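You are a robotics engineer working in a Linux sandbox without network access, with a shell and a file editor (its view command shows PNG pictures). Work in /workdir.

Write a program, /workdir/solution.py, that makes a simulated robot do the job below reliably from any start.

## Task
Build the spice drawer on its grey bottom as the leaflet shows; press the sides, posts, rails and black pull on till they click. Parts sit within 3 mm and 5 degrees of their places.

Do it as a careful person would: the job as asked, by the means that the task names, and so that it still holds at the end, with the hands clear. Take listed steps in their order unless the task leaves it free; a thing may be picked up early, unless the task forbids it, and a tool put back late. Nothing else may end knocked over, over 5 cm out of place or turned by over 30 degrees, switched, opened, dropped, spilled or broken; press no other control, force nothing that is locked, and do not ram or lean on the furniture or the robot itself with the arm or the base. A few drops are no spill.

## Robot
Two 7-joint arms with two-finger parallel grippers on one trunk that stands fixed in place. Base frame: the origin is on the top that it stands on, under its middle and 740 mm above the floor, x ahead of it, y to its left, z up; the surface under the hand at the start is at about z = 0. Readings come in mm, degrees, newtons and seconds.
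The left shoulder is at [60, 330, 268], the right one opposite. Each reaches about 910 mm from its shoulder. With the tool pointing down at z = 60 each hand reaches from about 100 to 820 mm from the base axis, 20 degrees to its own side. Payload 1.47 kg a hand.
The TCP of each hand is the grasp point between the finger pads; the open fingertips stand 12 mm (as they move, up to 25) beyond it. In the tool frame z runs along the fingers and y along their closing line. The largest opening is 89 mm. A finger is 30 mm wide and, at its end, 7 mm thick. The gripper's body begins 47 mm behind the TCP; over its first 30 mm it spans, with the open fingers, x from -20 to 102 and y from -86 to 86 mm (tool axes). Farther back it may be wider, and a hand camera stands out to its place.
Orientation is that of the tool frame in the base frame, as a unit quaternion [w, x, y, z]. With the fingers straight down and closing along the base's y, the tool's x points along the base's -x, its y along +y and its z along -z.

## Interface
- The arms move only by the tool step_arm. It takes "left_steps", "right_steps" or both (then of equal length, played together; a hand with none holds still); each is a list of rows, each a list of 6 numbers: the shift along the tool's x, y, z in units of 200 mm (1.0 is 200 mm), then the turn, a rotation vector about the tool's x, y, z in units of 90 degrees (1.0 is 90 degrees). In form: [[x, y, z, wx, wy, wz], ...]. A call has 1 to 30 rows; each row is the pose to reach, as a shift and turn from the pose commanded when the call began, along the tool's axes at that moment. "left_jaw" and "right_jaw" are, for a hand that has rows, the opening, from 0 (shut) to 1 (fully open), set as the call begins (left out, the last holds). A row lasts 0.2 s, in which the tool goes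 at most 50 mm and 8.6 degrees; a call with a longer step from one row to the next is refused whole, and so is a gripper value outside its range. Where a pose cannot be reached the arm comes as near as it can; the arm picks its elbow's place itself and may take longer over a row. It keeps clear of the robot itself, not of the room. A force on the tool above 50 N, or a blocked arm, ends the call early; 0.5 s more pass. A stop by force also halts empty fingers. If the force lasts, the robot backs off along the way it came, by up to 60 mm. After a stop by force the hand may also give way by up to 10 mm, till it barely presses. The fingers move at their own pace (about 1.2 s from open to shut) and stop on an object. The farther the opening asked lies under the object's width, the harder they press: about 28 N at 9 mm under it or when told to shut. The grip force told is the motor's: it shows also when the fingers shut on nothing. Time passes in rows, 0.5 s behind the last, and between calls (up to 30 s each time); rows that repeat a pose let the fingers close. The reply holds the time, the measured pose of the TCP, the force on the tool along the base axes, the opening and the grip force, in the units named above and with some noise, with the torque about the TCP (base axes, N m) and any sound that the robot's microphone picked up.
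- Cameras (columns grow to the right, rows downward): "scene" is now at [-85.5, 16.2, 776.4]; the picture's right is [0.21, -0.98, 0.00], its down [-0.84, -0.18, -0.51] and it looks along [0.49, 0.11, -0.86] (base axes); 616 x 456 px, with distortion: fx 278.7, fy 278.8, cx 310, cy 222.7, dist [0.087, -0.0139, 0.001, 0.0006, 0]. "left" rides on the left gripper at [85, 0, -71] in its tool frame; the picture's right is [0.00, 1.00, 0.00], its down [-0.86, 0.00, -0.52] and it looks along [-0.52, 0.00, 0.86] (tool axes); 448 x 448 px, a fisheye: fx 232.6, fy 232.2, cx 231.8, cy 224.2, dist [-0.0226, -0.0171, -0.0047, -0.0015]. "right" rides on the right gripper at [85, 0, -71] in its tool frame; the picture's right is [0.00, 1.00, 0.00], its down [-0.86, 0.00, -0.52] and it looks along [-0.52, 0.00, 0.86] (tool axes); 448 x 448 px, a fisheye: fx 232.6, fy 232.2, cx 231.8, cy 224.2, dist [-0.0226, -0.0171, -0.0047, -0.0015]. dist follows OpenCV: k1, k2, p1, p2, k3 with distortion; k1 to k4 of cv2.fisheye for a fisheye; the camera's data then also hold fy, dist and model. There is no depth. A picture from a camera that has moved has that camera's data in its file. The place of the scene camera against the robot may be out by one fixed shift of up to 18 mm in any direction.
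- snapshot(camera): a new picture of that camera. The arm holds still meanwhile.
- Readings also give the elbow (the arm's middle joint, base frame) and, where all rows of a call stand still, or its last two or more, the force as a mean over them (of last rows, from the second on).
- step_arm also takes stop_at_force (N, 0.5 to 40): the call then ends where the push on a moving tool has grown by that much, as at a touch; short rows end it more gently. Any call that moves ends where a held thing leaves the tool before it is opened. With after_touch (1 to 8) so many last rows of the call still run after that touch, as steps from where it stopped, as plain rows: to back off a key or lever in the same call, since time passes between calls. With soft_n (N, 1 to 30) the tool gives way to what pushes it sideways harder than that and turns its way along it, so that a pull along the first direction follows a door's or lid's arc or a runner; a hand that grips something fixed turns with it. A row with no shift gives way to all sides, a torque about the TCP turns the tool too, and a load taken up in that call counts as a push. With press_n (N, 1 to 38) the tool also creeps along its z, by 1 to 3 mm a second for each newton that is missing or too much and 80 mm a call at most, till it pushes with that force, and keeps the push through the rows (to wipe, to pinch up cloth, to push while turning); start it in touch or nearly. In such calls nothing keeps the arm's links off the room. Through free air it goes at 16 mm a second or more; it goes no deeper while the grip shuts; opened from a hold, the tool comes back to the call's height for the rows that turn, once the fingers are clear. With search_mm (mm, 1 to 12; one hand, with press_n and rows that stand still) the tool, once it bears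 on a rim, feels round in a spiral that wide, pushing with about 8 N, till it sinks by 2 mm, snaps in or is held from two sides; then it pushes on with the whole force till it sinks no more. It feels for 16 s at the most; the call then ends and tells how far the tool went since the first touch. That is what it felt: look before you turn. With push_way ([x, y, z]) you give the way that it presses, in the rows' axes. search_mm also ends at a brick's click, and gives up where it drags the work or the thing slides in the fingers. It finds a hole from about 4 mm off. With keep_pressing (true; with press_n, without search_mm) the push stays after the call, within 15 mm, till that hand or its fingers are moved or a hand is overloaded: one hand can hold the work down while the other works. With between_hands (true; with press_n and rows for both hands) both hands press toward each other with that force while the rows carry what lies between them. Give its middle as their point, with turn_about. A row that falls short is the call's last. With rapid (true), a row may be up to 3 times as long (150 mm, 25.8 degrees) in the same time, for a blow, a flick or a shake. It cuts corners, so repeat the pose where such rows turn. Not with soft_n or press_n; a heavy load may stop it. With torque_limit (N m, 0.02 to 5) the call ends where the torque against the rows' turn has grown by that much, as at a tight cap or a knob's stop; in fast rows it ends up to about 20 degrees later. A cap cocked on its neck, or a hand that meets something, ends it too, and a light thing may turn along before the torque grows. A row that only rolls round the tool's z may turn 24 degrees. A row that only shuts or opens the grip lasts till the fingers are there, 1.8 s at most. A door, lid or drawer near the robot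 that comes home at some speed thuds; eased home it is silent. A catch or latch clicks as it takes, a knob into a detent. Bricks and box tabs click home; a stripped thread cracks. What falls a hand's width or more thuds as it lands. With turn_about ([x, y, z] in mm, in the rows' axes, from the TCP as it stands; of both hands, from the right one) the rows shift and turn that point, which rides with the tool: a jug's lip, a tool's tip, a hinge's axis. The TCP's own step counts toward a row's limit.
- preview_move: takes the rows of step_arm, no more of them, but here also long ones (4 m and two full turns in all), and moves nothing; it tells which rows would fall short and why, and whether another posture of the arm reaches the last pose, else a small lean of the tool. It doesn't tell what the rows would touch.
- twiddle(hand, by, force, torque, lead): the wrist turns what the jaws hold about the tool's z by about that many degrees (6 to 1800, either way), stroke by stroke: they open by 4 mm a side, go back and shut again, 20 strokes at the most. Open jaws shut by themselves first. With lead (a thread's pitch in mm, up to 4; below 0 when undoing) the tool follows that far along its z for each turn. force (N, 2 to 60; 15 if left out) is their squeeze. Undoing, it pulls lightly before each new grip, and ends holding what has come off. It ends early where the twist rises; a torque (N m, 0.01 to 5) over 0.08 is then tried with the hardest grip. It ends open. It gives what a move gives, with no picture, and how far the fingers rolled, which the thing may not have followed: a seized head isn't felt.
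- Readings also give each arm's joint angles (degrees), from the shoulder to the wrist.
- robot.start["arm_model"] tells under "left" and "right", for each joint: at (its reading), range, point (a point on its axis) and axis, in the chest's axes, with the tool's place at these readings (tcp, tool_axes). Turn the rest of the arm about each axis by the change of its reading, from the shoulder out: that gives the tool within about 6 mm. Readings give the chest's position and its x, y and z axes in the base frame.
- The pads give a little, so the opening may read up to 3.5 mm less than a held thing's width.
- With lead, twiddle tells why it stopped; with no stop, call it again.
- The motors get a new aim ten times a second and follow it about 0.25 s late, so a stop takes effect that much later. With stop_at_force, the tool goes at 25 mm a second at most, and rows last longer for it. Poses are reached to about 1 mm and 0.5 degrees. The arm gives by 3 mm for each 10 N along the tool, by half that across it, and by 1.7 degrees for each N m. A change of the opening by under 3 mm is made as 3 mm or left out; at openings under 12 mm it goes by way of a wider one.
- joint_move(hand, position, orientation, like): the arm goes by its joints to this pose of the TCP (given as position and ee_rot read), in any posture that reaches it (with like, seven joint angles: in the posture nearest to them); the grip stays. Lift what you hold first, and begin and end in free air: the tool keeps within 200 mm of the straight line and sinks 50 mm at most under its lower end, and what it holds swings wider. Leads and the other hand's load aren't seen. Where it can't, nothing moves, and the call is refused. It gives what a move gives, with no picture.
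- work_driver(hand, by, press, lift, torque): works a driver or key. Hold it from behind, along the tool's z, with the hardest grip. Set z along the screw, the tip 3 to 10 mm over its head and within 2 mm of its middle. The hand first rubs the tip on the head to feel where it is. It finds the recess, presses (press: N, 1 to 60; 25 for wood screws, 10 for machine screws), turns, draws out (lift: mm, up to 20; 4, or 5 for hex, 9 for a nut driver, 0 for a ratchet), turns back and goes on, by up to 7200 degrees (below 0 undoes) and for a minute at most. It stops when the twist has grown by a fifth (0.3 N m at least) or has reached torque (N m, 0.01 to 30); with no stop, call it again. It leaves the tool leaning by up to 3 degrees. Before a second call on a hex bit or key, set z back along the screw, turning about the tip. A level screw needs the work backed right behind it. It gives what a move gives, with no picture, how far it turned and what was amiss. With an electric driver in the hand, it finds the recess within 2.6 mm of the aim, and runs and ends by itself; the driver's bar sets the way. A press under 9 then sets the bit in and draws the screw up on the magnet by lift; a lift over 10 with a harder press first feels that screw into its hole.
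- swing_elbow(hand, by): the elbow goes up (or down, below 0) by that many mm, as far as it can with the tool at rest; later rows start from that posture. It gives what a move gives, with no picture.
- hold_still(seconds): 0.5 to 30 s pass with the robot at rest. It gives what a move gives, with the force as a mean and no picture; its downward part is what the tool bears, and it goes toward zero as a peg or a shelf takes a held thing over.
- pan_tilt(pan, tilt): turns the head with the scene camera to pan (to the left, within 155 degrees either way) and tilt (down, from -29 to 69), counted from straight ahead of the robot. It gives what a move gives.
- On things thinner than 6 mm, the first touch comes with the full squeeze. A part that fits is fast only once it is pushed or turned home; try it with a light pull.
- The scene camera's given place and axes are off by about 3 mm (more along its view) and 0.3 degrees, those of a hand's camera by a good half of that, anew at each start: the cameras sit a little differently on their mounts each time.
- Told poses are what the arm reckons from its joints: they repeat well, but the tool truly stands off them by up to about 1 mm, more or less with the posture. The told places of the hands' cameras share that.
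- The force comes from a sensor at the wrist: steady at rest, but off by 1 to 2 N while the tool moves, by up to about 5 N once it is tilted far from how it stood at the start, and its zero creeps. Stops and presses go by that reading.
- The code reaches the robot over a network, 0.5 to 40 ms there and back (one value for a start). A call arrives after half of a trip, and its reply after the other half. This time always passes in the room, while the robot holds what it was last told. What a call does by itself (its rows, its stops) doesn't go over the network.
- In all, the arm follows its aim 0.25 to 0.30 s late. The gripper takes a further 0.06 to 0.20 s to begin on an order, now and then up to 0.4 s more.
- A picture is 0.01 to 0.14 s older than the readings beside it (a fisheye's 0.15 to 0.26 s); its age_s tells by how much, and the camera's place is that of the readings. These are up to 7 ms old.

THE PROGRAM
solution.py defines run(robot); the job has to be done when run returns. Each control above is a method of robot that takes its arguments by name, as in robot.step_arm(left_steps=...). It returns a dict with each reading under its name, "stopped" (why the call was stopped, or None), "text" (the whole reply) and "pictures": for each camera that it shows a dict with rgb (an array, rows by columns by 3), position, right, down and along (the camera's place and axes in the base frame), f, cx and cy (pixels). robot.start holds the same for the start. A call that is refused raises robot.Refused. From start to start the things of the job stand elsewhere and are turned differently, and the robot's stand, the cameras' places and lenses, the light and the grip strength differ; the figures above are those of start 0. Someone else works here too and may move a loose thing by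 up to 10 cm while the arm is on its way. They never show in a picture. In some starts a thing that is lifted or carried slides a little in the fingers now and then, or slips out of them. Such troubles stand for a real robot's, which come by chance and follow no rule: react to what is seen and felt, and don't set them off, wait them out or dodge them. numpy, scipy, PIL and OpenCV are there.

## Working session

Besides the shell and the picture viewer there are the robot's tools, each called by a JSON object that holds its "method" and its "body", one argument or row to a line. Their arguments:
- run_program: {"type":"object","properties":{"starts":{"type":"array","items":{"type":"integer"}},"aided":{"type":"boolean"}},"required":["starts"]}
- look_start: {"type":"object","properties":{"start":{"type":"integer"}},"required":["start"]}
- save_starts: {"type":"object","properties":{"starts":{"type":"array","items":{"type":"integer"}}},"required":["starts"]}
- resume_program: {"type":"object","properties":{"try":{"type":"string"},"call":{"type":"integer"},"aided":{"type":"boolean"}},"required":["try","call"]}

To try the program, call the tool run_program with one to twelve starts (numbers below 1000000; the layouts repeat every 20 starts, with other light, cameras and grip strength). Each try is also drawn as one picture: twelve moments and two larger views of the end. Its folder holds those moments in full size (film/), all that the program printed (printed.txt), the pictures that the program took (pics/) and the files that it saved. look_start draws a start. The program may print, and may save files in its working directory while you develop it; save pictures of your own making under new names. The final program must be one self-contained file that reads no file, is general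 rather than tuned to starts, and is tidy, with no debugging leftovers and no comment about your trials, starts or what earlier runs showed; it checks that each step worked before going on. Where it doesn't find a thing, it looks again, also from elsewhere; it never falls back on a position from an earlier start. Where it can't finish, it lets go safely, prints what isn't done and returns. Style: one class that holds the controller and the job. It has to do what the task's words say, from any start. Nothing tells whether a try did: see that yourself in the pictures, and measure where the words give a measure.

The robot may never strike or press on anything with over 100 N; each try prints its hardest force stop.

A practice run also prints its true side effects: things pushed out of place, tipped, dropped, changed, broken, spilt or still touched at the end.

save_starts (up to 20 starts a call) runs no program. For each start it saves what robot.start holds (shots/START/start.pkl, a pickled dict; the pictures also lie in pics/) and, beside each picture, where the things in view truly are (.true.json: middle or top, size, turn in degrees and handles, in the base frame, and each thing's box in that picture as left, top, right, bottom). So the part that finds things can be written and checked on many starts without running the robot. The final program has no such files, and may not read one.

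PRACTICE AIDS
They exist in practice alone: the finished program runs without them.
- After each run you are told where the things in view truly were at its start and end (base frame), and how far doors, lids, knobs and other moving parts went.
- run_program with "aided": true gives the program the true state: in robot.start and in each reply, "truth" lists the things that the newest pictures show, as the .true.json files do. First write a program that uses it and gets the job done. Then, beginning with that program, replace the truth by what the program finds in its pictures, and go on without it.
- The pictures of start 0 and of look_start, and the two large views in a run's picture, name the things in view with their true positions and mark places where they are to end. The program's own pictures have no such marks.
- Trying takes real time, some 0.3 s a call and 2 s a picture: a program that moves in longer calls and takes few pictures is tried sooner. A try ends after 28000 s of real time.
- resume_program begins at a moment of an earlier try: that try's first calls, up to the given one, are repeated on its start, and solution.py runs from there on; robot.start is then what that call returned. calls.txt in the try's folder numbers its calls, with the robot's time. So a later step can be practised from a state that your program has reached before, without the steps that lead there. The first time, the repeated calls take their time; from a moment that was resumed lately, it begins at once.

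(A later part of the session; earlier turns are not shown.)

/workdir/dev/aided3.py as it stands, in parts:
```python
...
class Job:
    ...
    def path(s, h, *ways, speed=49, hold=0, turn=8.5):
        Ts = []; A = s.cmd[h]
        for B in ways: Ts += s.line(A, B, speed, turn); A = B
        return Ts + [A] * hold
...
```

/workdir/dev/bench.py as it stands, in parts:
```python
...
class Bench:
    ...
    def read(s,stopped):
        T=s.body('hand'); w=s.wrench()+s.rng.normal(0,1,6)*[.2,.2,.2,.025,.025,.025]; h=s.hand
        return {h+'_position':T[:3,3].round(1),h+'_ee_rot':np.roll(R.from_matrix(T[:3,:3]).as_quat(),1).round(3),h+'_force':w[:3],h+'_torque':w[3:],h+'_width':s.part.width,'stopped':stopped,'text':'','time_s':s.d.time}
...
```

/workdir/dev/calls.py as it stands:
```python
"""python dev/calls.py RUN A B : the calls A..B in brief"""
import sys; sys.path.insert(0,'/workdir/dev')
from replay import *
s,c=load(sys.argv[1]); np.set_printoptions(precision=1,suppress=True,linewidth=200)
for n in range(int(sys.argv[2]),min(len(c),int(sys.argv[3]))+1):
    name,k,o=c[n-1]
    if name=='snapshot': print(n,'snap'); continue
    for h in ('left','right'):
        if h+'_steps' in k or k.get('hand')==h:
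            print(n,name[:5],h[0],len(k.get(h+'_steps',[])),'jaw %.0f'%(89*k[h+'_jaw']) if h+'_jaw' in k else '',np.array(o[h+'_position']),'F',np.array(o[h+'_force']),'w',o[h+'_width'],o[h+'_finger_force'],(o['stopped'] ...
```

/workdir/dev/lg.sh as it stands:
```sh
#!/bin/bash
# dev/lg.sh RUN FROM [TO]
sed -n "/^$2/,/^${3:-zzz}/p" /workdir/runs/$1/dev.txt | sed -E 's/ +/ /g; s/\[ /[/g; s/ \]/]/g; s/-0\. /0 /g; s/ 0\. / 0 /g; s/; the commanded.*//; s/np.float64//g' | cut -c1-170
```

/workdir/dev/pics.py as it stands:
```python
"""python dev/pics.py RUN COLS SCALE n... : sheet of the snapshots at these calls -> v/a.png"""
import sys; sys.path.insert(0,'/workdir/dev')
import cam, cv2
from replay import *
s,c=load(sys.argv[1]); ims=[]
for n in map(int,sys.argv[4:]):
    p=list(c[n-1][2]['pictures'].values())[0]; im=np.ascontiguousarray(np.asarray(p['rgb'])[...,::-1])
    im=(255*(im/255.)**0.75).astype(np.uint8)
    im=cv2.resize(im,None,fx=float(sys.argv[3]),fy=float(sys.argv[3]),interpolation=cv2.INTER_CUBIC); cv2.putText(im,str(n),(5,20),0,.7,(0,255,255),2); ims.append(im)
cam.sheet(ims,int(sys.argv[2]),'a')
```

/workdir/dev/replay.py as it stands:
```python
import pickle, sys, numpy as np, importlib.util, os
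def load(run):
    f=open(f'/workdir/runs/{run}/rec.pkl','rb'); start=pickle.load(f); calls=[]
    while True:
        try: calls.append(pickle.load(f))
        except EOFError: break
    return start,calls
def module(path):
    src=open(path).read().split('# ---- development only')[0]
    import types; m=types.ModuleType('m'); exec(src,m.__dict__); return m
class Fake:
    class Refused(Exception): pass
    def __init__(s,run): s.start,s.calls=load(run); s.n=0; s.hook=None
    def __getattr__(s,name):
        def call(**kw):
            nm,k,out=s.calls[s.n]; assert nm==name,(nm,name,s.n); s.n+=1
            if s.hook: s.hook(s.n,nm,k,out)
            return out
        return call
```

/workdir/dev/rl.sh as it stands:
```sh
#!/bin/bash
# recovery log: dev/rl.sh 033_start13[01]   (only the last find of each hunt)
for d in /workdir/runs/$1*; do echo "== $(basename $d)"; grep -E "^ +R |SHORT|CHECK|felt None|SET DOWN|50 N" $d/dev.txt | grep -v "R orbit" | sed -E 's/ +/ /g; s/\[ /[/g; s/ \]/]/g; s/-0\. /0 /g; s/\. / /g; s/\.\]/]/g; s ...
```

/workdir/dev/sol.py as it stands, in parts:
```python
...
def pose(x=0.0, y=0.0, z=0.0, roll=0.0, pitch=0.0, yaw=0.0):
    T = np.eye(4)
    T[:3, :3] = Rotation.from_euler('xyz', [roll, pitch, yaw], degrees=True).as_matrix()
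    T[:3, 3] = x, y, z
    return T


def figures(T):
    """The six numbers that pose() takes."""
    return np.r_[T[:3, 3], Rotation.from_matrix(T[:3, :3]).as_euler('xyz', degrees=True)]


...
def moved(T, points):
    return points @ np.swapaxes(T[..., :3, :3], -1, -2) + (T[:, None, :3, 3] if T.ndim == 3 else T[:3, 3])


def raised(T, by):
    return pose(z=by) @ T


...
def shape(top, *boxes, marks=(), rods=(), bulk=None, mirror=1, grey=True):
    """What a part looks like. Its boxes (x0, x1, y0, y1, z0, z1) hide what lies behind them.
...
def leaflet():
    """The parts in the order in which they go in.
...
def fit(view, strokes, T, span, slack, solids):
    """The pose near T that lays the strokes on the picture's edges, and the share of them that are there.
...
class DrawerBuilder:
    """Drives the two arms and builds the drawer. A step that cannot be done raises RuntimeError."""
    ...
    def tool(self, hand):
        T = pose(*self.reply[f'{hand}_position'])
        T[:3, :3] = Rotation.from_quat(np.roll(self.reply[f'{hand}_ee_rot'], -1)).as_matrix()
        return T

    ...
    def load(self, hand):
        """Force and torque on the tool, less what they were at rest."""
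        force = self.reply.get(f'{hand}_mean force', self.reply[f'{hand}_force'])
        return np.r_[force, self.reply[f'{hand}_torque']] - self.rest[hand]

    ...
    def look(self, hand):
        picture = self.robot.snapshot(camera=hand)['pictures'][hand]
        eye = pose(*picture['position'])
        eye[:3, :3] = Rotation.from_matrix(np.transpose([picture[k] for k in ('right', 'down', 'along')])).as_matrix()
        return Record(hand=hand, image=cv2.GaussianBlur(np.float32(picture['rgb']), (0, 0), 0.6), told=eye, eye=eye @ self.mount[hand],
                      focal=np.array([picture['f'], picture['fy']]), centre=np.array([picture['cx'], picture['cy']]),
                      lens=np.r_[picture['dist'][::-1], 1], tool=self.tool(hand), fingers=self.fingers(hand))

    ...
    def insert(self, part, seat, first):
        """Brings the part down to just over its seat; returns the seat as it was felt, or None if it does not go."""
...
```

```bash
cd /workdir; dev/lg.sh 034_start55 "front" | grep -v -E "press|orbit" | head -70 | cut -c1-125; dev/lg.sh 034_start48 "front" "oak" | grep -v -E "press|orbit|g56" | cut -c1-125
```

```text
front 143.3 #125
 fit locate [-1.43 -0.78 0.12 0 0. 0.05] 0.87 121
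 TRUE oak drawer front [8. -8.7 -55.1] tilt 3
 fit see_drawer [1.41 0.15 -0.92 0 0.02 0.12] 0.84 133
 fit see_drawer [-0.01 -0.08 0.01 0 0. -0.04] 0.82 64
 #142 insert err [0.61 -0.26 -0.31 -0.02 0.05 0.22] [0 0 0.2]
 #143 g56 aim -1.1 0.0 0.0 6.0 -1.1 | is -1.4 0.7 -0.0 5.8 0.1 | F -1.2 0.1 0.9 -0.1 1.7
 #144 g56 aim -1.4 0.0 0.8 6.0 -1.1 | is -1.4 0.7 -0.0 5.7 -0.1 | F -1.0 0.1 0.8 0.2 1.6
 #145 g56 aim -1.7 0.0 1.6 6.0 -1.1 | is -1.0 0.1 0.8 5.3 -0.0 | F -0.1 0.8 -0.3 -0.0 0.8
 #146 g56 aim -1.7 0.3 1.6 6.0 -2.2 | is -1.1 0.1 0.7 5.7 -0.3 | F -0.4 0.4 0.4 -0.2 2.0
 #147 g56 aim -1.8 0.4 0.4 6.0 -1.1 | is -1.3 0.1 0.7 5.2 0.1 | F 0.8 0.8 0.4 -0.1 1.5
 #148 g56 aim -1.6 0.7 -0.6 6.0 -1.1 | is -1.6 0.4 -0.4 6.2 -0.1 | F -1.7 0.4 1.8 -0.3 2.5
 #149 g56 aim -2.0 0.8 -1.4 6.0 -1.1 | is -1.5 0.4 -0.4 6.1 -0.0 | F -2.0 0.3 1.7 -0.2 2.9
 #150 g56 aim -2.5 0.8 -2.2 6.0 -1.1 | is -1.5 0.4 -0.3 5.9 0.1 | F 0.2 0.2 2.2 -0.3 1.6
 #151 g56 aim -2.5 0.8 -1.0 6.0 -2.2 | is -1.4 0.4 -0.4 6.0 0.2 | F -0.7 -0.1 2.0 -0.3 2.2
 #152 g56 aim -2.6 0.8 -1.0 6.0 -1.1 | is -1.7 0.5 -0.3 5.6 -0.1 | F 1.1 -0.0 1.8 -0.3 1.5
 #153 g56 aim -2.4 0.8 -0.1 6.0 -2.2 | is -2.0 0.4 -0.4 6.3 -0.2 | F 0.1 0.3 0.5 -0.1 1.8
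 #154 g56 aim -2.3 0.8 0.0 6.0 -1.1 | is -1.9 0.4 -0.4 6.1 -0.0 | F -0.4 0.4 0.5 -0.2 1.9
 #155 g56 aim -2.4 0.9 1.0 6.0 -1.1 | is -1.8 0.4 -0.5 5.8 -0.0 | F -0.4 0.1 0.1 -0.2 0.9
 #156 g56 aim -2.5 0.9 1.0 6.0 -2.2 | is -1.9 0.6 -0.3 5.3 -0.2 | F -1.0 0.6 0.6 -0.1 3.4
 #157 g56 aim -2.8 1.1 2.0 6.0 -1.1 | is -2.8 0.8 1.4 5.5 -0.3 | F -0.4 0.3 -0.0 -0.1 1.2
 #158 g56 aim -2.9 1.2 2.8 6.0 -1.1 | is -2.6 0.7 1.3 5.4 0.1 | F -0.4 0.2 -0.1 -0.2 1.3
 #159 g56 aim -3.0 1.2 1.6 6.0 -1.1 | is -2.6 0.7 1.3 5.4 0.0 | F -0.4 0.2 -0.0 -0.1 1.3
 #160 g56 aim -3.0 1.2 0.4 6.0 -1.1 | is -3.0 0.3 -0.1 6.5 -0.0 | F -0.3 -0.0 0.6 -0.2 1.6
 #161 g56 aim -3.0 1.2 -0.8 6.0 -1.1 | is -2.7 1.3 -0.1 6.0 0.2 | F -0.4 0.2 1.2 0.1 0.9
 #162 g56 aim -3.1 1.2 -0.2 6.0 -2.2 | is -2.7 0.5 -0.3 5.9 0.1 | F -1.5 0.2 1.5 -0.2 3.2
 #163 g56 aim -3.0 1.2 -2.0 6.0 -1.1 | is -2.1 0.5 -0.9 5.8 -0.2 | F -0.8 -0.1 2.0 -0.1 1.5
 #164 g56 aim -3.2 1.2 -1.0 6.0 -2.2 | is -2.1 0.5 -0.9 4.8 -0.2 | F 1.1 -0.0 1.9 -0.2 0.8
 #165 g56 aim -2.9 1.2 0.0 6.0 -3.3 | is -2.7 0.5 -0.3 6.0 -0.7 | F -0.4 0.3 1.0 0.1 3.7
 #166 g56 aim -3.0 1.2 -3.0 6.0 -1.1 | is -2.3 1.3 -0.8 5.6 0.2 | F -0.1 0.1 3.7 0.2 2.3
 #167 g56 aim -3.0 1.2 -0.9 6.0 -2.2 | is -2.1 1.8 -0.9 5.4 0.3 | F -1.2 0.0 1.1 -0.3 3.6
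 #168 g56 aim -3.0 1.2 -1.5 6.0 -1.1 | is -2.3 0.8 -0.6 5.1 -0.2 | F -0.0 -0.1 1.9 -0.2 0.9
 #169 g56 aim -3.0 1.2 -0.5 6.0 -2.2 | is -2.5 0.8 -0.7 5.7 -0.6 | F -0.3 0.2 0.6 -0.1 2.1
 #170 g56 aim -3.0 1.2 0.0 6.0 -1.1 | is -2.2 0.8 -0.7 5.3 -0.0 | F -0.2 0.2 0.4 0.1 2.0
 #171 g56 aim -3.0 1.2 1.5 6.0 -1.1 | is -2.3 1.5 -0.4 5.3 -0.0 | F 0.4 0.0 -0.5 -0.0 1.3
 felt None grip [0.18 0 -7.74 0 -7.34 -0.]
 TRUE oak drawer front [7.8 -8.3 -55.7] tilt 3
 fit see_drawer [-0.14 0.18 -0.95 0 0.02 -0.08] 0.83 142
 fit see_drawer [0.03 -0.07 0.02 0 0 -0.03] 0.83 60
 #183 insert err [0.07 -0.36 -0.18 0.09 -0.2 -0.04] [-0.1 0.2 -0.2]
 #184 g56 aim 1.1 0.0 0.0 -1.1 6.0 | is 0.5 -0.0 0.1 -2.0 5.9 | F 0.1 0.0 -0.1 0.1 0.0
 #185 g56 aim 1.1 0.0 0.0 -3.3 6.0 | is 1.3 -0.1 -0.3 -3.2 6.8 | F -0.0 0.4 -0.1 0.1 -0.1
 #186 g56 aim 1.1 0.1 0.0 -5.5 6.0 | is 1.0 0.2 -0.0 -5.5 6.2 | F -0.2 -0.1 -0.1 -0.1 0.3
 #187 g56 aim -0.1 0.1 0.0 -5.5 -1.1 | is 0.1 0.4 -0.1 -5.8 -0.2 | F -0.2 -0.0 0.5 -0.1 2.2
 #188 g56 aim -0.6 0.1 0.8 -5.5 -1.1 | is 0.3 0.4 -0.1 -5.8 0.1 | F -0.6 -0.1 0.4 -0.4 2.4
 #189 g56 aim -1.2 0.1 1.6 -5.5 -1.1 | is -1.2 -0.1 0.6 -5.4 -0.1 | F 0.2 0.5 -0.4 -0.4 2.0
 #190 g56 aim -1.6 0.3 0.4 -5.5 -1.1 | is -1.5 0.1 0.9 -6.1 0.0 | F 0.2 0.1 0.1 -0.2 0.9
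 #191 g56 aim -1.5 0.3 0.4 -5.5 -2.2 | is -1.6 0.0 0.1 -6.0 -0.1 | F -0.7 0.6 0.7 -0.1 3.6
 #192 g56 aim -2.1 0.5 -0.6 -5.5 -1.1 | is -1.7 0.2 0.3 -6.2 -0.1 | F 0.9 0.5 0.4 -0.1 2.4
 #193 g56 aim -2.3 0.6 -1.4 -5.5 -1.1 | is -2.1 -0.3 -0.8 -6.0 -0.1 | F 0.1 0.5 1.9 -0.1 2.3
 #194 g56 aim -2.8 0.8 -2.2 -5.5 -1.1 | is -2.6 0.3 -0.9 -5.9 -0.3 | F 0.9 -0.3 1.8 -0.4 1.9
 #195 g56 aim -3.0 0.7 -1.0 -5.5 -1.1 | is -2.4 0.3 -0.9 -6.1 0.0 | F 0.8 -0.3 1.8 -0.6 2.1
 #196 g56 aim -3.0 0.7 0.0 -5.5 -1.1 | is -2.4 -0.2 -0.7 -5.8 0.3 | F -0.7 0.0 0.5 -0.6 2.3
 #197 g56 aim -3.0 0.7 1.0 -5.5 -1.1 | is -2.7 0.0 0.5 -6.0 -0.4 | F -0.5 1.0 -0.5 0.0 1.3
 #198 g56 aim -3.0 1.2 2.0 -5.5 -1.1 | is -2.6 0.9 1.4 -6.4 -0.1 | F -0.7 0.2 -0.5 -0.5 1.6
 #199 g56 aim -3.0 1.2 2.8 -5.5 -1.1 | is -2.7 0.2 1.3 -5.7 -0.2 | F -0.1 -0.0 -1.4 -0.3 2.4
 #200 g56 aim -3.0 1.2 1.6 -5.5 -1.1 | is -2.6 0.3 1.4 -5.8 0.0 | F -0.3 -0.0 -1.3 -0.2 2.4
 #201 g56 aim -3.0 1.2 0.4 -5.5 -1.1 | is -2.8 0.1 0.2 -5.6 0.2 | F -0.2 0.0 0.6 -0.3 1.7
 #202 g56 aim -3.0 1.2 -0.8 -5.5 -1.1 | is -2.9 1.2 -0.4 -5.4 -0.3 | F -0.7 -0.1 0.7 -0.3 1.3
 #203 g56 aim -3.0 1.2 -2.0 -5.5 -1.1 | is -2.7 0.5 -0.7 -5.9 0.1 | F -0.4 -0.2 1.7 -0.3 2.2
 #204 g56 aim -3.0 1.2 -3.0 -5.5 -1.1 | is -2.9 0.1 -1.1 -5.8 -0.3 | F 0.4 0.4 2.3 0.3 1.9
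 #205 g56 aim -2.9 1.3 -1.8 -5.5 -2.2 | is -2.8 0.4 -0.8 -6.1 -0.3 | F -1.3 -0.2 1.9 -0.3 3.9
 #206 g56 aim -3.0 1.3 -1.5 -5.5 -1.1 | is -2.6 1.1 -0.8 -5.8 0.2 | F -0.9 -0.0 1.3 -0.5 3.0
 #207 g56 aim -3.0 1.3 0.0 -5.5 -1.1 | is -2.8 0.8 -0.8 -5.1 -0.2 | F -0.6 -0.1 0.4 -0.1 2.5
 #208 g56 aim -3.0 1.3 1.5 -5.5 -1.1 | is -2.6 0.7 1.1 -5.8 -0.3 | F -0.2 -0.2 -0.5 -0.4 1.0
 felt None grip [0.32 0 -7.93 0 -6.79 -0.]
 SET DOWN #209
 STOP stopped in row 16 (left hand): the held thing left the tool
 NOT HOLDING in travel 0.0
 #219 insert err [-0.21 0.04 -0.1 -0.22 0.03 -0.16] [0 -0.2 -0.2]
front 144.5 #122
 fit locate [0.66 -0.62 0.39 0 0. -0.35] 0.72 123
 TRUE oak drawer front [6.6 -8.4 -51.3] tilt 3
 fit see_drawer [1.66 0.29 -1.56 0.01 0.02 0.41] 0.80 122
 fit see_drawer [0 -0.19 0 0. 0 -0.06] 0.82 40
 #139 insert err [0.5 0.11 0.09 -0.19 0.22 -0.04] [0.5 0.1 -0.]
 heard pop 170.1
 heard snap 170.9
 felt None grip [0.21 0 -8.02 0 -6.13 -0.]
 TRUE oak drawer front [5.8 -8.7 -52.] tilt 2
 fit see_drawer [-0.1 0.16 -1.36 0.01 0.02 0.05] 0.77 123
 fit see_drawer [0 -0.19 0.01 0 0. -0.06] 0.79 42
 #176 insert err [-0.26 -0.18 -0.59 0.14 -0.2 -0.15] [0. -0.2 -0.5]
 felt None grip [0.5 0 -8.43 0 -4.92 -0.]
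 SET DOWN #202
 #212 insert err [0.78 -0.28 1.34 0.11 0.45 0.25] [1.9 -0.5 4.1]
 #213 insert err [0.32 -0.66 -0.82 0 0.11 0.13] [0. -0.1 -0.1]
 SLID by touch 5.2 #213
 STOP stopped in row 2 (left hand): the force on the tool changed by as much as was asked
FASTEN 2 272.0 #262
 fastened True 2
 straightened [-37. -24. -1. 132. 0 72. -38.]
 fit locate [4.11 0.38 0.41 0 0. 0.14] 0.77 122
 TRUE oak drawer front [-0.7 -9.1 -51.6] tilt 1
 fit see_drawer [0.29 0.03 -1.41 0.01 0.02 -0.04] 0.80 120
 fit see_drawer [0 -0.16 0 0 0. -0.06] 0.87 37
 #281 insert err [-0.12 -0.57 0.36 -0.03 0.05 -0.03] [0.1 0.1 0.2]
 heard pop 297.0
 felt [0.07 0.73 0 0. 0 -0.22] grip [-0.08 0 -7.4 0 -8. 0.]
 fit see_drawer [-0.79 -0.44 -0.81 0 0.02 -0.04] 0.76 123
 fit see_drawer [-0.02 -0.11 0.01 0 0. -0.06] 0.79 60
 fit check [-1.37 -0.22 0.02 0 0.03 -0.26] 0.81 124
oak divider 1 307.6 #295
```

```bash
cd /workdir; cat > dev/h1.py <<'E'
"""collects the views in which a part is held over its seat -> data/held.pkl"""
import sys, glob, re; sys.path.insert(0,'/workdir/dev')
from replay import *
from numpy.linalg import norm, inv
m=module('/workdir/dev/sol.py')
KEY={'side':'side','back':'back','front':'front','oak':'oak div','walnut':'walnut','post':'post','rail':'gallery','pull':'pull'}
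out=[]
for d in sorted(glob.glob('runs/0[23][4-7]_start*')):
    if not os.path.exists(d+'/rec.pkl') or d[5:8] in('036','037'): continue
    txt=open(d+'/dev.txt').read(); starts=[(int(b),a) for a,b in re.findall(r'^([a-z][a-z \d]*?) [\d.]+ #(\d+)$',txt,re.M)]
    mount={h:m.pose(*map(float,v.split())) for h,v in re.findall(r'mount (\w+) \[(.*?)\]',txt)}
    if len(mount)<2: continue
    s,c=load(d[5:]); last=s; parts={p.name:p for p in m.leaflet()}
    for i,(n,k,o) in enumerate(c):
        if n!='snapshot': last=o; continue
        hand=k['camera']; nm=[a for b,a in starts if b<=i]
        if not nm or not o.get('truth'): continue
        p=parts[nm[-1]]
        if abs(last[hand+'_width']-p.width)>1 or last[hand+'_finger_force']<10 or last[hand+'_position'][2]<100: continue
        class R:
            start=last
            def snapshot(s,camera): return o
        b=m.DrawerBuilder(R()); b.mount=mount; v=b.look(hand)
        if v.tool[2,2]>-.9: continue
        lean=min((0,8,-8,15,-15),key=lambda l:abs((v.tool@inv(m.pose(pitch=l)@m.DOWN))[2,0]))
        G=m.pose(p.grasp[0],0,p.grasp[1]+.26*abs(lean),pitch=lean)@m.DOWN; N=v.tool@inv(G)
        key=next(b for a,b in KEY.items() if a in p.name); ts=[t for t in o['truth'] if key in t['name']]
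        if not ts: continue
        t=min(ts,key=lambda t:norm(t['centre']-N[:3,3])); e=m.moved(inv(N),np.array(t['centre'],float))
        if norm(e)>80 or abs(e[1])>12: continue
        v.image=np.asarray(o['pictures'][hand]['rgb'],np.uint8)
        out.append(dict(run=d[5:],call=i+1,name=p.name,view=v,N=N,G=G,e=e,tilt=t['tilt']))
    print(d,len(out),flush=True)
pickle.dump(out,open('data/held.pkl','wb'))
E
timeout 570 python dev/h1.py | tail -2; ls -la data/held.pkl
```

```text
runs/035_start179 491
runs/035_start55 506
-rw-r--r-- 1 agent agent 305496537 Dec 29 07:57 data/held.pkl
```

```bash
cd /workdir; cat > dev/h2.py <<'E'
import sys, glob, re, cv2, collections; sys.path.insert(0,'/workdir/dev')
from replay import *
from numpy.linalg import norm, inv
m=module('/workdir/dev/sol.py'); np.set_printoptions(precision=1,suppress=True,linewidth=150)
nom={'side':(0,0,-32.3),'back':(0,0,-28),'front':(0,-8.8,-51.5),'oak':(0,0,-22.5),'walnut':(0,0,-22.5),'post':(0,0,-20),'rail':(0,0,-6.5),'pull':(0,0,-7.2)}
D=pickle.load(open('data/held.pkl','rb')); parts={p.name:p for p in m.leaflet()}
def measure(v,p,N):
    C=m.pose(p.grasp[0],0,p.grasp[1]-m.PAD_MIDDLE)
    S=m.moved(inv(C),p.shape.strokes); best=None
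    for z in (0,-5,-10,-16):
        T=m.raised(N,z)
        f=m.fit(v,S,T@C,(7,0,3,0,4,0),(4,.4,4,.1,3,.2),[(T,p.shape.boxes)])
        if best is None or f.score>best.score+.02: best=f
    best.pose=best.pose@inv(C)
    return best
R=collections.defaultdict(list)
for d in D:
    k=next(k for k in nom if k in d['name'])
    if k=='post' or (len(sys.argv)>1 and k not in sys.argv[1:]): continue
    p=parts[d['name']]; v=d['view']; v.image=cv2.GaussianBlur(np.float32(v.image),(0,0),.6)
    f=measure(v,p,d['N']); M=inv(d['N'])@f.pose; c=m.moved(M,np.array(nom[k],float)); err=c-d['e']; pit=m.figures(M)[4]
    R[k].append(np.r_[err[0],err[2],abs(pit)-d['tilt'],f.score])
    t=d['e']-nom[k]
    if abs(err[0])>3 or abs(err[2])>3.5 or abs(abs(pit)-d['tilt'])>2 or abs(t[0])>3.5: print(d['run'],d['call'],k,'true',t[[0,2]],d['tilt'],'est',(c-nom[k])[[0,2]],'%.1f'%pit,'%.2f'%f.score,len(getattr(f,'hits',())))
for k,a in R.items(): a=np.array(a); print(k,len(a),'mean',a.mean(0).round(2),'sd',a.std(0).round(2),'mad',np.median(np.abs(a),0).round(2))
E
timeout 570 python dev/h2.py | tail -70
```

```text
034_start37 242 oak true [-1.3 -0.1] 0 est [ 2.3 -7.2] 2.5 0.69 34
034_start37 572 rail true [-0.2  0.2] 0 est [ 0.3 -4.6] -0.1 0.84 40
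034_start43 144 front true [ 1.5 -5.5] 1 est [-2.9 -8.2] 1.3 0.59 62
034_start43 193 oak true [ 0.2 -4.9] 0 est [-1.3 -4.3] 2.5 0.76 30
034_start43 227 oak true [ 0.3 -5.9] 0 est [ 1.9 -1.3] 0.7 0.77 30
034_start43 665 rail true [-0.5  0.1] 0 est [-0.  -7.1] -0.9 0.86 34
034_start48 130 front true [ 6.9 -0.4] 3 est [2.  2.9] -3.1 0.49 60
034_start48 167 front true [ 7.1 -0.2] 2 est [6.1 0.9] -3.5 0.59 60
034_start48 305 oak true [-0.2 -0. ] 0 est [ 7.6 -4.3] -1.9 0.71 35
034_start48 344 oak true [-1.2  0. ] 0 est [ 0.2 -5.3] -1.7 0.69 33
034_start48 378 oak true [-1.  -0.5] 0 est [ 0.1 -6.5] -2.6 0.71 33
034_start48 673 rail true [ 0.6 -0. ] 0 est [ 1.5 -0.2] 2.2 0.69 34
034_start48 845 rail true [0.3 4.2] 0 est [ 0.9 -0.1] -0.3 0.75 40
034_start55 133 front true [ 8. -4.] 3 est [ 7.9 -1.9] -2.3 0.58 60
034_start55 174 front true [ 8.2 -4.3] 3 est [ 8.  -1.8] -2.9 0.56 60
034_start57 92 back true [-0.2  0.1] 0 est [ 4.5 -1.4] -1.2 0.74 38
034_start57 256 walnut true [-0.4  0.2] 0 est [-0.8 -4. ] -1.9 0.86 29
034_start57 557 rail true [-0.4 -0.3] 0 est [ 0.3 -4.5] 0.6 0.78 40
034_start58 92 back true [-0.4 -0.1] 0 est [ 3.4 -2.2] 2.7 0.52 39
034_start58 177 oak true [-0.9 -6.2] 0 est [-0.9 -3.9] 2.0 0.86 30
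034_start58 279 walnut true [ 0.9 -0.7] 0 est [-0.4 -8.8] 0.9 0.74 33
034_start58 568 rail true [-1.2  0.2] 0 est [ 0.6 -4.9] 0.1 0.84 34
034_start58 606 rail true [-1.7 -2.6] 0 est [-1.2  0.5] 2.2 0.81 34
034_start58 871 rail true [-0.6 -0.3] 0 est [0.4 1.7] 2.2 0.78 34
035_start160 370 oak true [ 2.3 11.7] 0 est [1.  3.4] -2.7 0.76 33
035_start160 413 oak true [-1.4  6.9] 4 est [-4.5  0.5] -3.1 0.77 33
035_start160 457 oak true [-2.7  7. ] 4 est [1.7 1.3] -3.3 0.75 33
035_start160 510 oak true [3.7 6.9] 3 est [0.2 3.2] -4.8 0.72 33
035_start160 551 oak true [9.  6.2] 2 est [-0.1 -2.4] -2.8 0.76 35
035_start164 282 front true [-0.6  0.4] 1 est [ 3.4 -0.4] -1.7 0.73 64
035_start164 460 walnut true [ 1.4 -0.6] 0 est [-0.4 -4.3] 2.4 0.72 27
035_start164 501 walnut true [0.8 0.4] 0 est [-1.  -5.5] 1.4 0.77 27
035_start164 624 walnut true [0.6 0.7] 0 est [-0.6 -3.7] 2.2 0.79 27
035_start168 610 walnut true [8.2 0.7] 0 est [ 0.6 -1.8] -0.6 0.71 27
035_start168 632 walnut true [ 8.2 -0.4] 0 est [-0.4 -4. ] 1.4 0.68 27
035_start168 677 walnut true [ 8.5 -0.1] 0 est [ 0.1 -2.7] 1.8 0.66 27
035_start168 695 walnut true [8.4 0.3] 0 est [ 1.9 -2.8] 2.8 0.68 27
035_start168 743 walnut true [ 7.7 -2.2] 2 est [ 0.2 -6.7] 0.3 0.64 29
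035_start168 765 walnut true [ 7.1 -3. ] 1 est [  0.6 -13.7] -2.9 0.61 33
035_start168 811 walnut true [8.7 0.4] 0 est [-1.4 -4.7] 1.2 0.65 27
035_start168 829 walnut true [9.  0.3] 0 est [-1.7 -4.8] 0.7 0.63 27
035_start168 877 walnut true [ 6.1 -7.7] 6 est [  1.4 -14.6] -4.4 0.74 33
035_start168 901 walnut true [ 5.6 -8. ] 5 est [  5.  -10.1] -2.2 0.74 31
035_start171 102 side true [ 1.4 -1.7] 1 est [-1.8 -3. ] 3.3 0.52 43
035_start172 253 back true [0.7 0.7] 0 est [2.4 1.4] -2.0 0.59 35
035_start172 551 walnut true [0.1 0.6] 0 est [ 0.1 -4.1] 2.0 0.74 27
035_start172 590 walnut true [0.9 0. ] 0 est [ 0.4 -4.4] 1.7 0.81 27
035_start172 724 walnut true [0.3 0.1] 0 est [-0.2 -4.3] 0.5 0.81 27
035_start173 92 back true [-0.6  1.1] 0 est [-6.8  1. ] -0.5 0.64 39
035_start173 366 oak true [1.5 0.2] 0 est [-0.3 -5.3] -0.8 0.76 32
035_start173 444 oak true [ 0.6 -0.3] 0 est [-3.6 -8.3] 0.8 0.80 32
035_start177 91 back true [-0.5  1.1] 0 est [ 5.  -1.3] -0.9 0.76 34
035_start179 167 side true [-0.3  0.5] 1 est [ 0.  -3.1] -1.1 0.81 40
035_start179 363 oak true [-0.7 -0. ] 0 est [-1.6  1.5] 2.8 0.85 30
035_start179 1269 rail true [4.5 4. ] 0 est [4.  6.2] 1.1 0.86 34
035_start179 1388 rail true [5.1 4.5] 0 est [4.2 6.6] 1.2 0.86 34
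035_start179 1525 rail true [5.  4.3] 0 est [3.8 6.2] 0.7 0.86 34
035_start179 1649 rail true [4.  4.2] 0 est [ 6.3 -0.2] 1.7 0.69 34
035_start55 451 oak true [-0.9 -0.1] 0 est [ 3.7 -8.7] -1.2 0.77 35
035_start55 482 walnut true [ 0.8 -5.3] 4 est [ -0.4 -11.9] -2.6 0.75 29
035_start55 523 walnut true [1.2 0.3] 0 est [ 0.9 -2. ] 3.1 0.75 25
035_start55 1089 walnut true [1.2 0.1] 0 est [ 0.9 -1.7] 3.1 0.71 25
035_start55 1221 walnut true [1.3 0.3] 0 est [ 1.  -3.1] 2.3 0.72 27
side 76 mean [-0.2  0.6  0.1  0.8] sd [0.9 1.9 0.8 0.1] mad [0.6 1.3 0.7 0.8]
back 36 mean [-0.6 -0.7  0.9  0.7] sd [2.2 1.7 0.9 0.1] mad [1.7 0.6 0.8 0.8]
front 40 mean [-0.  -0.6 -0.   0.6] sd [1.9 2.4 2.6 0.1] mad [0.7 1.6 0.7 0.6]
oak 102 mean [ 0.3 -1.3  1.1  0.8] sd [2.4 3.3 0.9 0.1] mad [1.  1.3 1.  0.8]
walnut 99 mean [-1.2 -2.9  0.8  0.8] sd [2.4 2.6 1.3 0.1] mad [0.9 2.6 1.  0.8]
rail 48 mean [ 0.1 -0.6  0.8  0.8] sd [1.1 3.3 0.6 0.1] mad [0.8 2.  0.7 0.8]
pull 4 mean [-0.8 -0.9  0.3  0.8] sd [0.2 0.7 0.4 0.1] mad [0.8 0.7 0.3 0.8]
```

```bash
cd /workdir; for s in 164 173; do dev/rl.sh 035_start$s | awk '/DROPPED post/ {p=1} p' | cut -c1-210; cat runs/035_start$s/printed.txt; done;  dev/rl.sh 035_start179 | awk '/DROPPED .*rail/ {p=1} p' | cut -c1-250
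```

```text
 DROPPED post 4 #757 [-30 221 -134 0 0 0]
 retrieve post 4 #757
 found [62 138 -12 176 -3 -166] 0.58 e[0.8 0.1 -0.8] tilt 90 (3) | grasp #778 c77.8 w 10 open 20 depth 4 lean 21 tilt 50 | snatch False 20.1 short 33.2
 found [61 139 -10 -166 0 -165] 0.55 e[-0.8 0.4 1] tilt 90 (3) | grasp #802 c59.3 w 10 open 14 depth 3 lean 13 tilt 40 | snatch False 14.8 short 5.0
 found [63 139 -12 -180 9 -165] 0.60 e[1.3 0.4 -0.7] tilt 90 (3) | grasp #826 c59.0 w 10 open 15 depth 6 lean 15 tilt 46 | snatch False 14.8 short 6.2
 found [62 139 -10 -153 1 -165] 0.56 e[0.6 0.6 1.1] tilt 90 (3) | grasp #850 c71.7 w 10 open 17 depth 5 lean 14 tilt 43 | snatch False 16.8 short 7.4
 found [63 139 -11 176 -7 18] 0.57 e[1.1 0.7 0.5] tilt 90 (3) | grasp #874 c76.2 w 10 open 19 depth 4 lean 14 tilt 49 | snatch False 18.9 short 23.7
 found [62 139 -9 154 5 -165] 0.54 e[0.8 0.9 2] tilt 90 (3) | grasp #898 c68.6 w 10 open 18 depth 4 lean 5 tilt 47 | snatch False 18.0 short 2.2
 found [62 139 -12 9 -5 -166] 0.59 e[0.7 0.3 -0.8] tilt 90 (3) | grasp #924 c94.6 w 10 open 15 depth 6 lean 12 tilt 45 | snatch False 14.8 short 27.0
 found [62 139 -10 -84 0 -164] 0.57 e[0.7 0.8 1.4] tilt 90 (3) | grasp #948 c84.9 w 10 open 14 depth 4 lean 0 tilt 51 | snatch False 13.9 short 24.6
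Stopped: the post 4 cannot be picked up.
Not done: post 4, left rail, right rail, pull
 DROPPED post 3 #666 [-98 149 -134 0 0 0]
 retrieve post 3 #666
 found [-4 209 -10 -172 -3 -19] 0.48 e[-1.7 0.1 0.9] tilt 90 (3) | grasp #687 c27.5 w 40 open 60 depth 4 lean 20 tilt 21 | snatch False 60.5 short 0.3
 found [1 208 -10 -103 4 165] 0.52 e[-1.2 0.3 0.6] tilt 90 (3) | grasp #713 c34.3 w 10 open 30 depth 4 lean 5 tilt 25 | snatch False 29.9 short 1.7
 found [2 208 -10 -25 3 166] 0.51 e[-0.7 -0.1 0.8] tilt 90 (3) | grasp #739 c32.0 w 40 open 57 depth 4 lean 18 tilt 19 | snatch False 57.2 short 0.6
 found [8 206 -10 -94 2 172] 0.50 e[-1.9 0.4 1.3] tilt 90 (6) | grasp #785 c31.4 w 40 open 56 depth 5 lean 20 tilt 20 | snatch False 56.5 short 0.6
 found [-226 264 -27 -41 2 -144] 0.53 e[-239.4 58.2 -16] tilt 90 (3) | grasp #811 c51.5 w 10 open 18 depth 6 lean 0 tilt 41
 STOP stopped in row 13 (left hand): the force on the tool passed its limit at 50 N (the readings are from after the sto
 SHORT ["left hand out of reach, approached as far as the arm can: row 4 (row 4: the arm would meet the robot's body; sh
Stopped: the left hand cannot get to its place.
Not done: post 3, post 4, left rail, right rail, pull
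 DROPPED left rail #1094 [2 -9 -77 10 -1 0]
 retrieve left rail #1094
 found [-63 385 -8 -76 0 -1] 0.54 e[1.7 2 1.4] tilt 0 (3) | grasp #1115 c3.4 w 13 open 34 depth 10 lean 0 tilt 14 | snatch True 11.9 short 1.4 | hang True #1127 13.3 | in hand [-3.1 1.3 0.1 98.6 0.2 0.4] 0.64 | take_over True #1144 11.9  | SET DOWN #
 retrieve right rail #1758
 found [-9 -150 -10 -88 0 5] 0.68 e[-0.1 1.3 -1.5] tilt 0 (3) | drag #1779 [5 -3 0] c32.9 tilt 15
 found [-4 -149 -11 111 0 4] 0.64 e[-1.7 1.9 -1.5] tilt 0 (3) | grasp #1805 c17.9 w 13 open 17 depth 4 lean 0 tilt 21 | snatch True 12.9 short 0.4 | hang True #1817 13.3 | in hand [1.5 0.6 0.7 -95.2 0.1 -0] 0.53 | take_over True #1834 11.9  | SET DOW
```

```bash
cd /workdir; for s in 035_start161 035_start166 035_start177 035_start171 034_start55; do echo $s; dev/rl.sh $s | awk '/retrieve front/ {p=1} p' | cut -c1-200; head -1 runs/$s/printed.txt; done
```

```text
035_start161
 retrieve front #335
 found [-21 384 26 74 -4 1] 0.45 e[-0.3 3.9 1.9] tilt 76 (9) | grasp #396 c14.9 w 18 open 35 depth 18 lean 0 tilt 41 | snatch False 34.8 short 20.6
 found [77 645 -8 104 2 1] 0.48 e[98.7 265.3 -32.4] tilt 76 (9) | grasp #460 c14.5 w 18 open 40 depth 22 lean 5 tilt 42
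 STOP stopped in row 5 (left hand): the force on the tool passed its limit at 50 N (the readings are from after the stop
Stopped: it found no way there; nothing moved.
035_start166
 retrieve front #133
 found [-8 401 28 82 1 6] 0.58 e[1.1 1.1 6.8] tilt 79 (3) | grasp #154 c24.5 w 18 open 28 depth 17 lean 0 tilt 48 | snatch False 28.1 short 14.8
 found [-6 416 21 91 0 7] 0.56 e[-0.8 -0.9 6.9] tilt 90 (3) | grasp #180 c18.9 w 18 open 42 depth 21 lean 0 tilt 55
Stopped: the left hand cannot get to its place.
035_start177
 retrieve front #124
 found [-19 376 29 68 -3 -1] 0.40 e[0.1 3 2.6] tilt 72 (9) | grasp #185 c17.8 w 18 open 32 depth 20 lean 0 tilt 46 | snatch False 32.1 short 15.2
 found [-21 389 22 87 -7 2] 0.40 e[-0.9 2.2 2.3] tilt 90 (12) | grasp #273 c22.3 w 18 open 45 depth 13 lean 1 tilt 62
Stopped: the left hand cannot get to its place.
035_start171
 retrieve front #166
 found [-62 174 40 59 0 0] 0.63 e[-1.3 4.3 6.7] tilt 59 (3) | grasp #187 c30.4 w 18 open 44 depth 4 lean 0 tilt 26
 STOP stopped in row 3 (left hand): the force on the tool passed its limit at 50 N (the readings are from after the stop | snatch False 43.0 short 0.4
 found [-62 174 40 59 0 0] 0.61 e[-0.9 5 7.2] tilt 59 (3) | grasp #215 c33.7 w 18 open 45 depth 4 lean 0 tilt 29
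 STOP stopped in row 3 (left hand): the force on the tool passed its limit at 50 N (the readings are from after the stop | snatch False 44.8 short -0.6
 found [-61 173 40 58 0 -0] 0.62 e[-0.9 4.9 7.2] tilt 59 (3) | grasp #243 c35.6 w 18 open 39 depth 3 lean 0 tilt 25 | snatch False 38.8 short 0.2
 found [-60 175 40 59 0 -0] 0.60 e[-0.1 4.8 6.9] tilt 59 (3) | drag #271 [15 -2 -0] c31.9 tilt 0
 found [-57 174 40 58 0 -0] 0.63 e[-1.1 4.9 6.9] tilt 59 (3) | drag #297 [-5 0 -0] c35.4 tilt 1
 found [-57 173 41 59 0 -0] 0.62 e[-1.1 4.6 7.5] tilt 59 (3) | grasp #323 c36.1 w 18 open 43 depth 3 lean 0 tilt 30
 STOP stopped in row 1 (left hand): the force on the tool passed its limit at 50 N (the readings are from after the stop | snatch False 43.0 short 0.5
 found [-56 174 40 59 0 -0] 0.60 e[-1 4.9 7.1] tilt 59 (3) | drag #349 [7 4 -0] c36.5 tilt 0
 found [-52 176 40 60 0 -0] 0.63 e[-0.3 4.7 6.8] tilt 60 (3) | grasp #375 c42.4 w 18 open 45 depth 3 lean 0 tilt 25 | snatch False 44.8 short 0.2
Stopped: the front cannot be picked up.
034_start55
 retrieve front #229
 found [-11 396 29 80 2 7] 0.52 e[0.8 2.7 6.7] tilt 77 (3) | grasp #250 c23.0 w 18 open 37 depth 6 lean 0 tilt 47 | snatch False 37.5 short -0.0
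 found [-11 396 29 79 3 7] 0.48 e[1.5 4 6.6] tilt 77 (3) | drag #276 [11 9 0] c17.5 tilt 1
 found [-10 397 28 79 2 7] 0.52 e[1.6 3.1 6] tilt 77 (3) | drag #302 [-2 20 -0] c18.7 tilt 1
 found [-9 409 25 80 1 0] 0.51 e[1.2 3 5.6] tilt 76 (3) | grasp #328 c22.5 w 18 open 32 depth 11 lean 0 tilt 48 | snatch False 32.1 short 11.4
 found [-8 411 25 76 2 1] 0.48 e[2.6 5 6] tilt 77 (3) | grasp #352 c19.4 w 18 open 37 depth 12 lean 0 tilt 44 | snatch False 37.2 short 1.5
 found [-7 411 25 77 2 1] 0.48 e[2.2 4.4 5.7] tilt 77 (3) | grasp #378 c21.4 w 18 open 42 depth 11 lean 0 tilt 43 | snatch False 42.3 short 0.2
 found [-6 411 25 77 2 0] 0.50 e[2.3 4.2 6.1] tilt 77 (3) | grasp #404 c21.2 w 18 open 44 depth 13 lean 7 tilt 44 | snatch False 43.5 short 0.9
 found [-5 411 25 77 2 0] 0.49 e[3.2 4.4 6.1] tilt 77 (3) | drag #430 [1 -5 -0] c15.5 tilt 1
Stopped: the front cannot be picked up.
```

```bash
cd /workdir; for a in "251 257" "353 358" "379 384" "405 410"; do python dev/calls.py 034_start55 $a | cut -c1-150; echo; done; python dev/calls.py 035_start166 155 158 | cut -c1-150; python dev/calls.py 035_start166 181 186 | cut -c1-220; python dev/pics.py 034_start55 3 1.15 367 369 371 
```

```text
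251 step_ l 11 jaw 37 [325.5 477.9 111.4] F [-0.6 -0.3  0.1] w 36.9 0.1  
252 step_ l 9  [321.2 510.2  80.5] F [-0.7 -0.6  0.4] w 36.9 0.0  
253 step_ l 1 jaw 0 [321.1 512.   83.8] F [-2.   2.7  7.2] w 24.0 27.6  
254 step_ l 1 jaw 37 [321.2 512.2  84.5] F [-0.6 -0.3  0.2] w 37.5 0.1  
255 step_ l 1  [325.6 477.3 111.3] F [-0.6 -0.3  0.4] w 37.5 0.0  
256 step_ l 2  [325.9 477.1 199.4] F [-0.8 -0.8  0. ] w 37.5 0.1  
257 step_ l 10 jaw 0 [326.  477.2 199.7] F [-0.2 -0.3  0.5] w 0.0 22.6  

353 step_ l 11 jaw 37 [344.3 498.4 107.7] F [-0.4 -0.2  0. ] w 36.9 0.0  
354 step_ l 10  [341.7 529.8  77. ] F [-0.4  0.2  0.5] w 37.2 0.1 stopped in row 10 (left hand): the force on the tool changed 
355 step_ l 1 jaw 0 [343.1 529.7  80.2] F [-1.9  1.1  6.3] w 27.9 28.6  
356 step_ l 1 jaw 37 [343.  530.   81.5] F [-0.6 -0.3 -0.3] w 37.2 0.0  
357 step_ l 1  [343.6 497.8 108.6] F [-0.1  0.1  0. ] w 37.2 0.0  
358 step_ l 2  [343.  496.9 199.7] F [-0.2  0.4 -0.4] w 37.2 0.1  

379 step_ l 11 jaw 42 [366.6 498.2 106.7] F [-0.4 -0.4 -0.1] w 42.0 0.1  
380 step_ l 10  [365.1 530.1  75.1] F [-0.4 -0.4  0.2] w 42.0 0.1  
381 step_ l 1 jaw 0 [365.9 531.9  78.4] F [-3.   1.9  8.2] w 30.3 28.1  
382 step_ l 1 jaw 42 [365.5 532.5  81.6] F [-0.5 -0.2  0.2] w 42.3 0.1  
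383 step_ l 1  [365.7 498.9 107.4] F [-0.6 -0.1  0. ] w 42.3 0.1  
384 step_ l 2  [366.5 498.7 200.6] F [-0.5 -0.5  0.4] w 42.3 0.1  

405 step_ l 11 jaw 44 [294.  498.5 107. ] F [-0.1 -0.6  0.4] w 43.5 0.0  
406 step_ l 9  [287.4 529.2  76.5] F [-0.2 -1.2  0.4] w 44.1 0.6 stopped in row 9 (left hand): the force on the tool changed  
407 step_ l 1 jaw 0 [288.1 530.9  80.1] F [-2.6  0.7  7.2] w 29.1 27.9  
408 step_ l 1 jaw 44 [287.8 531.1  80.1] F [-0.3 -0.6  0.4] w 43.5 0.1  
409 step_ l 1  [294.  498.5 108.9] F [-0.1 -0.8  1.3] w 43.5 0.0  
410 step_ l 2  [294.1 498.1 200. ] F [-0.2 -0.8  0.3] w 43.5 0.1  

155 step_ l 11 jaw 28 [373.5 437.5 100.7] F [-0.6 -0.7  1.4] w 28.1 0.0  
156 step_ l 10  [369.7 460.4  81. ] F [-1.5 -0.3  2.8] w 28.4 0.6 stopped in row 9 (left hand): the force on the tool changed  
157 step_ l 1 jaw 0 [370.  460.8  79.7] F [-0.6 -1.   1.5] w 0.0 20.4 stopped in row 1 (left hand): the held thing left the tool;  
158 step_ l 1 jaw 28 [370.  460.8  79.7] F [-0.6 -1.1  1.3] w 28.1 0.0  
181 step_ l 13 jaw 42 [358.5 588.4 193.1] F [ 0.   0.4 -0.3] w 40.9 0.0 stopped in row 8 (left hand): the arm was blocked (hand on s 
182 joint l 0  [358.1 586.1 195.4] F [ 0.2  0.7 -0.2] w 40.9 0.1 stopped (left hand): the arm was blocked (hand on something  
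183 step_ l 5  [360.9 585.2 196.4] F [ 0.2  0.8 -0.2] w 40.9 0.0 stopped in row 2 (left hand): the arm was blocked (hand on s 
184 step_ l 6  [340.3 500.1 279.4] F [-0.1 -0.3  0.2] w 40.9 0.1  
184 step_ r 6  [ 341.4 -419.2  280.6] F [-0.6  0.  -0.3] w 26.4 0.0  Traceback (most recent call last):
  File "/workdir/dev/pics.py", line 7, in <module>
    p=list(c[n-1][2]['pictures'].values())[0]; im=np.ascontiguousarray(np.asarray(p['rgb'])[...,::-1])
      ~~~~~~~~~~~~~~~~~~~~~~~~~~~~~~~~~~~~^^^
IndexError: list index out of range
```

```bash
cd /workdir; python dev/calls.py 035_start160 228 235 | cut -c1-150; python - <<'E'
import sys,glob; sys.path.insert(0,'dev')
from replay import *
s,c=load('035_start166'); print(c[180][2]['stopped']); print(c[180][2]['left_joint angles'],c[180][2]['left_elbow'],c[180][2]['left_ee_rot'])
F=[]
for run in sorted(glob.glob('runs/034_start1*')):
    s,c=load(run[5:])
    for i,(n,k,o) in enumerate(c):
        for h in ('left','right'):
            if n=='step_arm' and k.get(h+'_jaw')==0 and len(k[h+'_steps'])==1 and o[h+'_width']>3:
                F.append(np.r_[o[h+'_width'],np.array(o[h+'_force'])-c[i-1][2][h+'_force']])
F=np.array(F); print(len(F),np.percentile(np.abs(F[:,1:]),[50,80,95,100],axis=0).round(1)); print(F[np.abs(F[:,2])>4].round(1).tolist())
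E
```

```text
228 step_ l 9 jaw 22 [354.9 351.7 121.9] F [0.2 0.2 0.1] w 21.6 0.0  
229 snap
230 step_ l 1  [357.2 356.   79.3] F [ 0.2 -0.1  0.1] w 21.6 0.0  
231 step_ l 6  [356.7 356.1  51.8] F [-0.1  0.   0.6] w 21.6 0.0  
232 step_ l 1 jaw 0 [357.1 352.7  51.3] F [  0.7 -10.1   0.3] w 6.0 26.9  
233 step_ l 3  [356.4 354.9  68. ] F [ 0.3 -4.1 -0.9] w 6.4 19.8  
234 step_ l 13  [374.2  42.8 149.6] F [0.2 0.1 0.1] w 6.0 27.5  
235 snap
stopped in row 8 (left hand): the arm was blocked (hand on something outside); the commanded pose is now the measured one
[-25.8, 10.8, -31.1, 113.1, 27.2, 89.0, -62.0] [136.9, 396.9, 546.9] [0.315, 0.948, 0.034, 0.021]
86 [[0.2 0.4 0.1]
 [0.3 1.  0.4]
 [0.6 2.1 1.1]
 [1.6 7.2 1.7]]
[[9.9, 1.4, -7.2, -0.3]]
```

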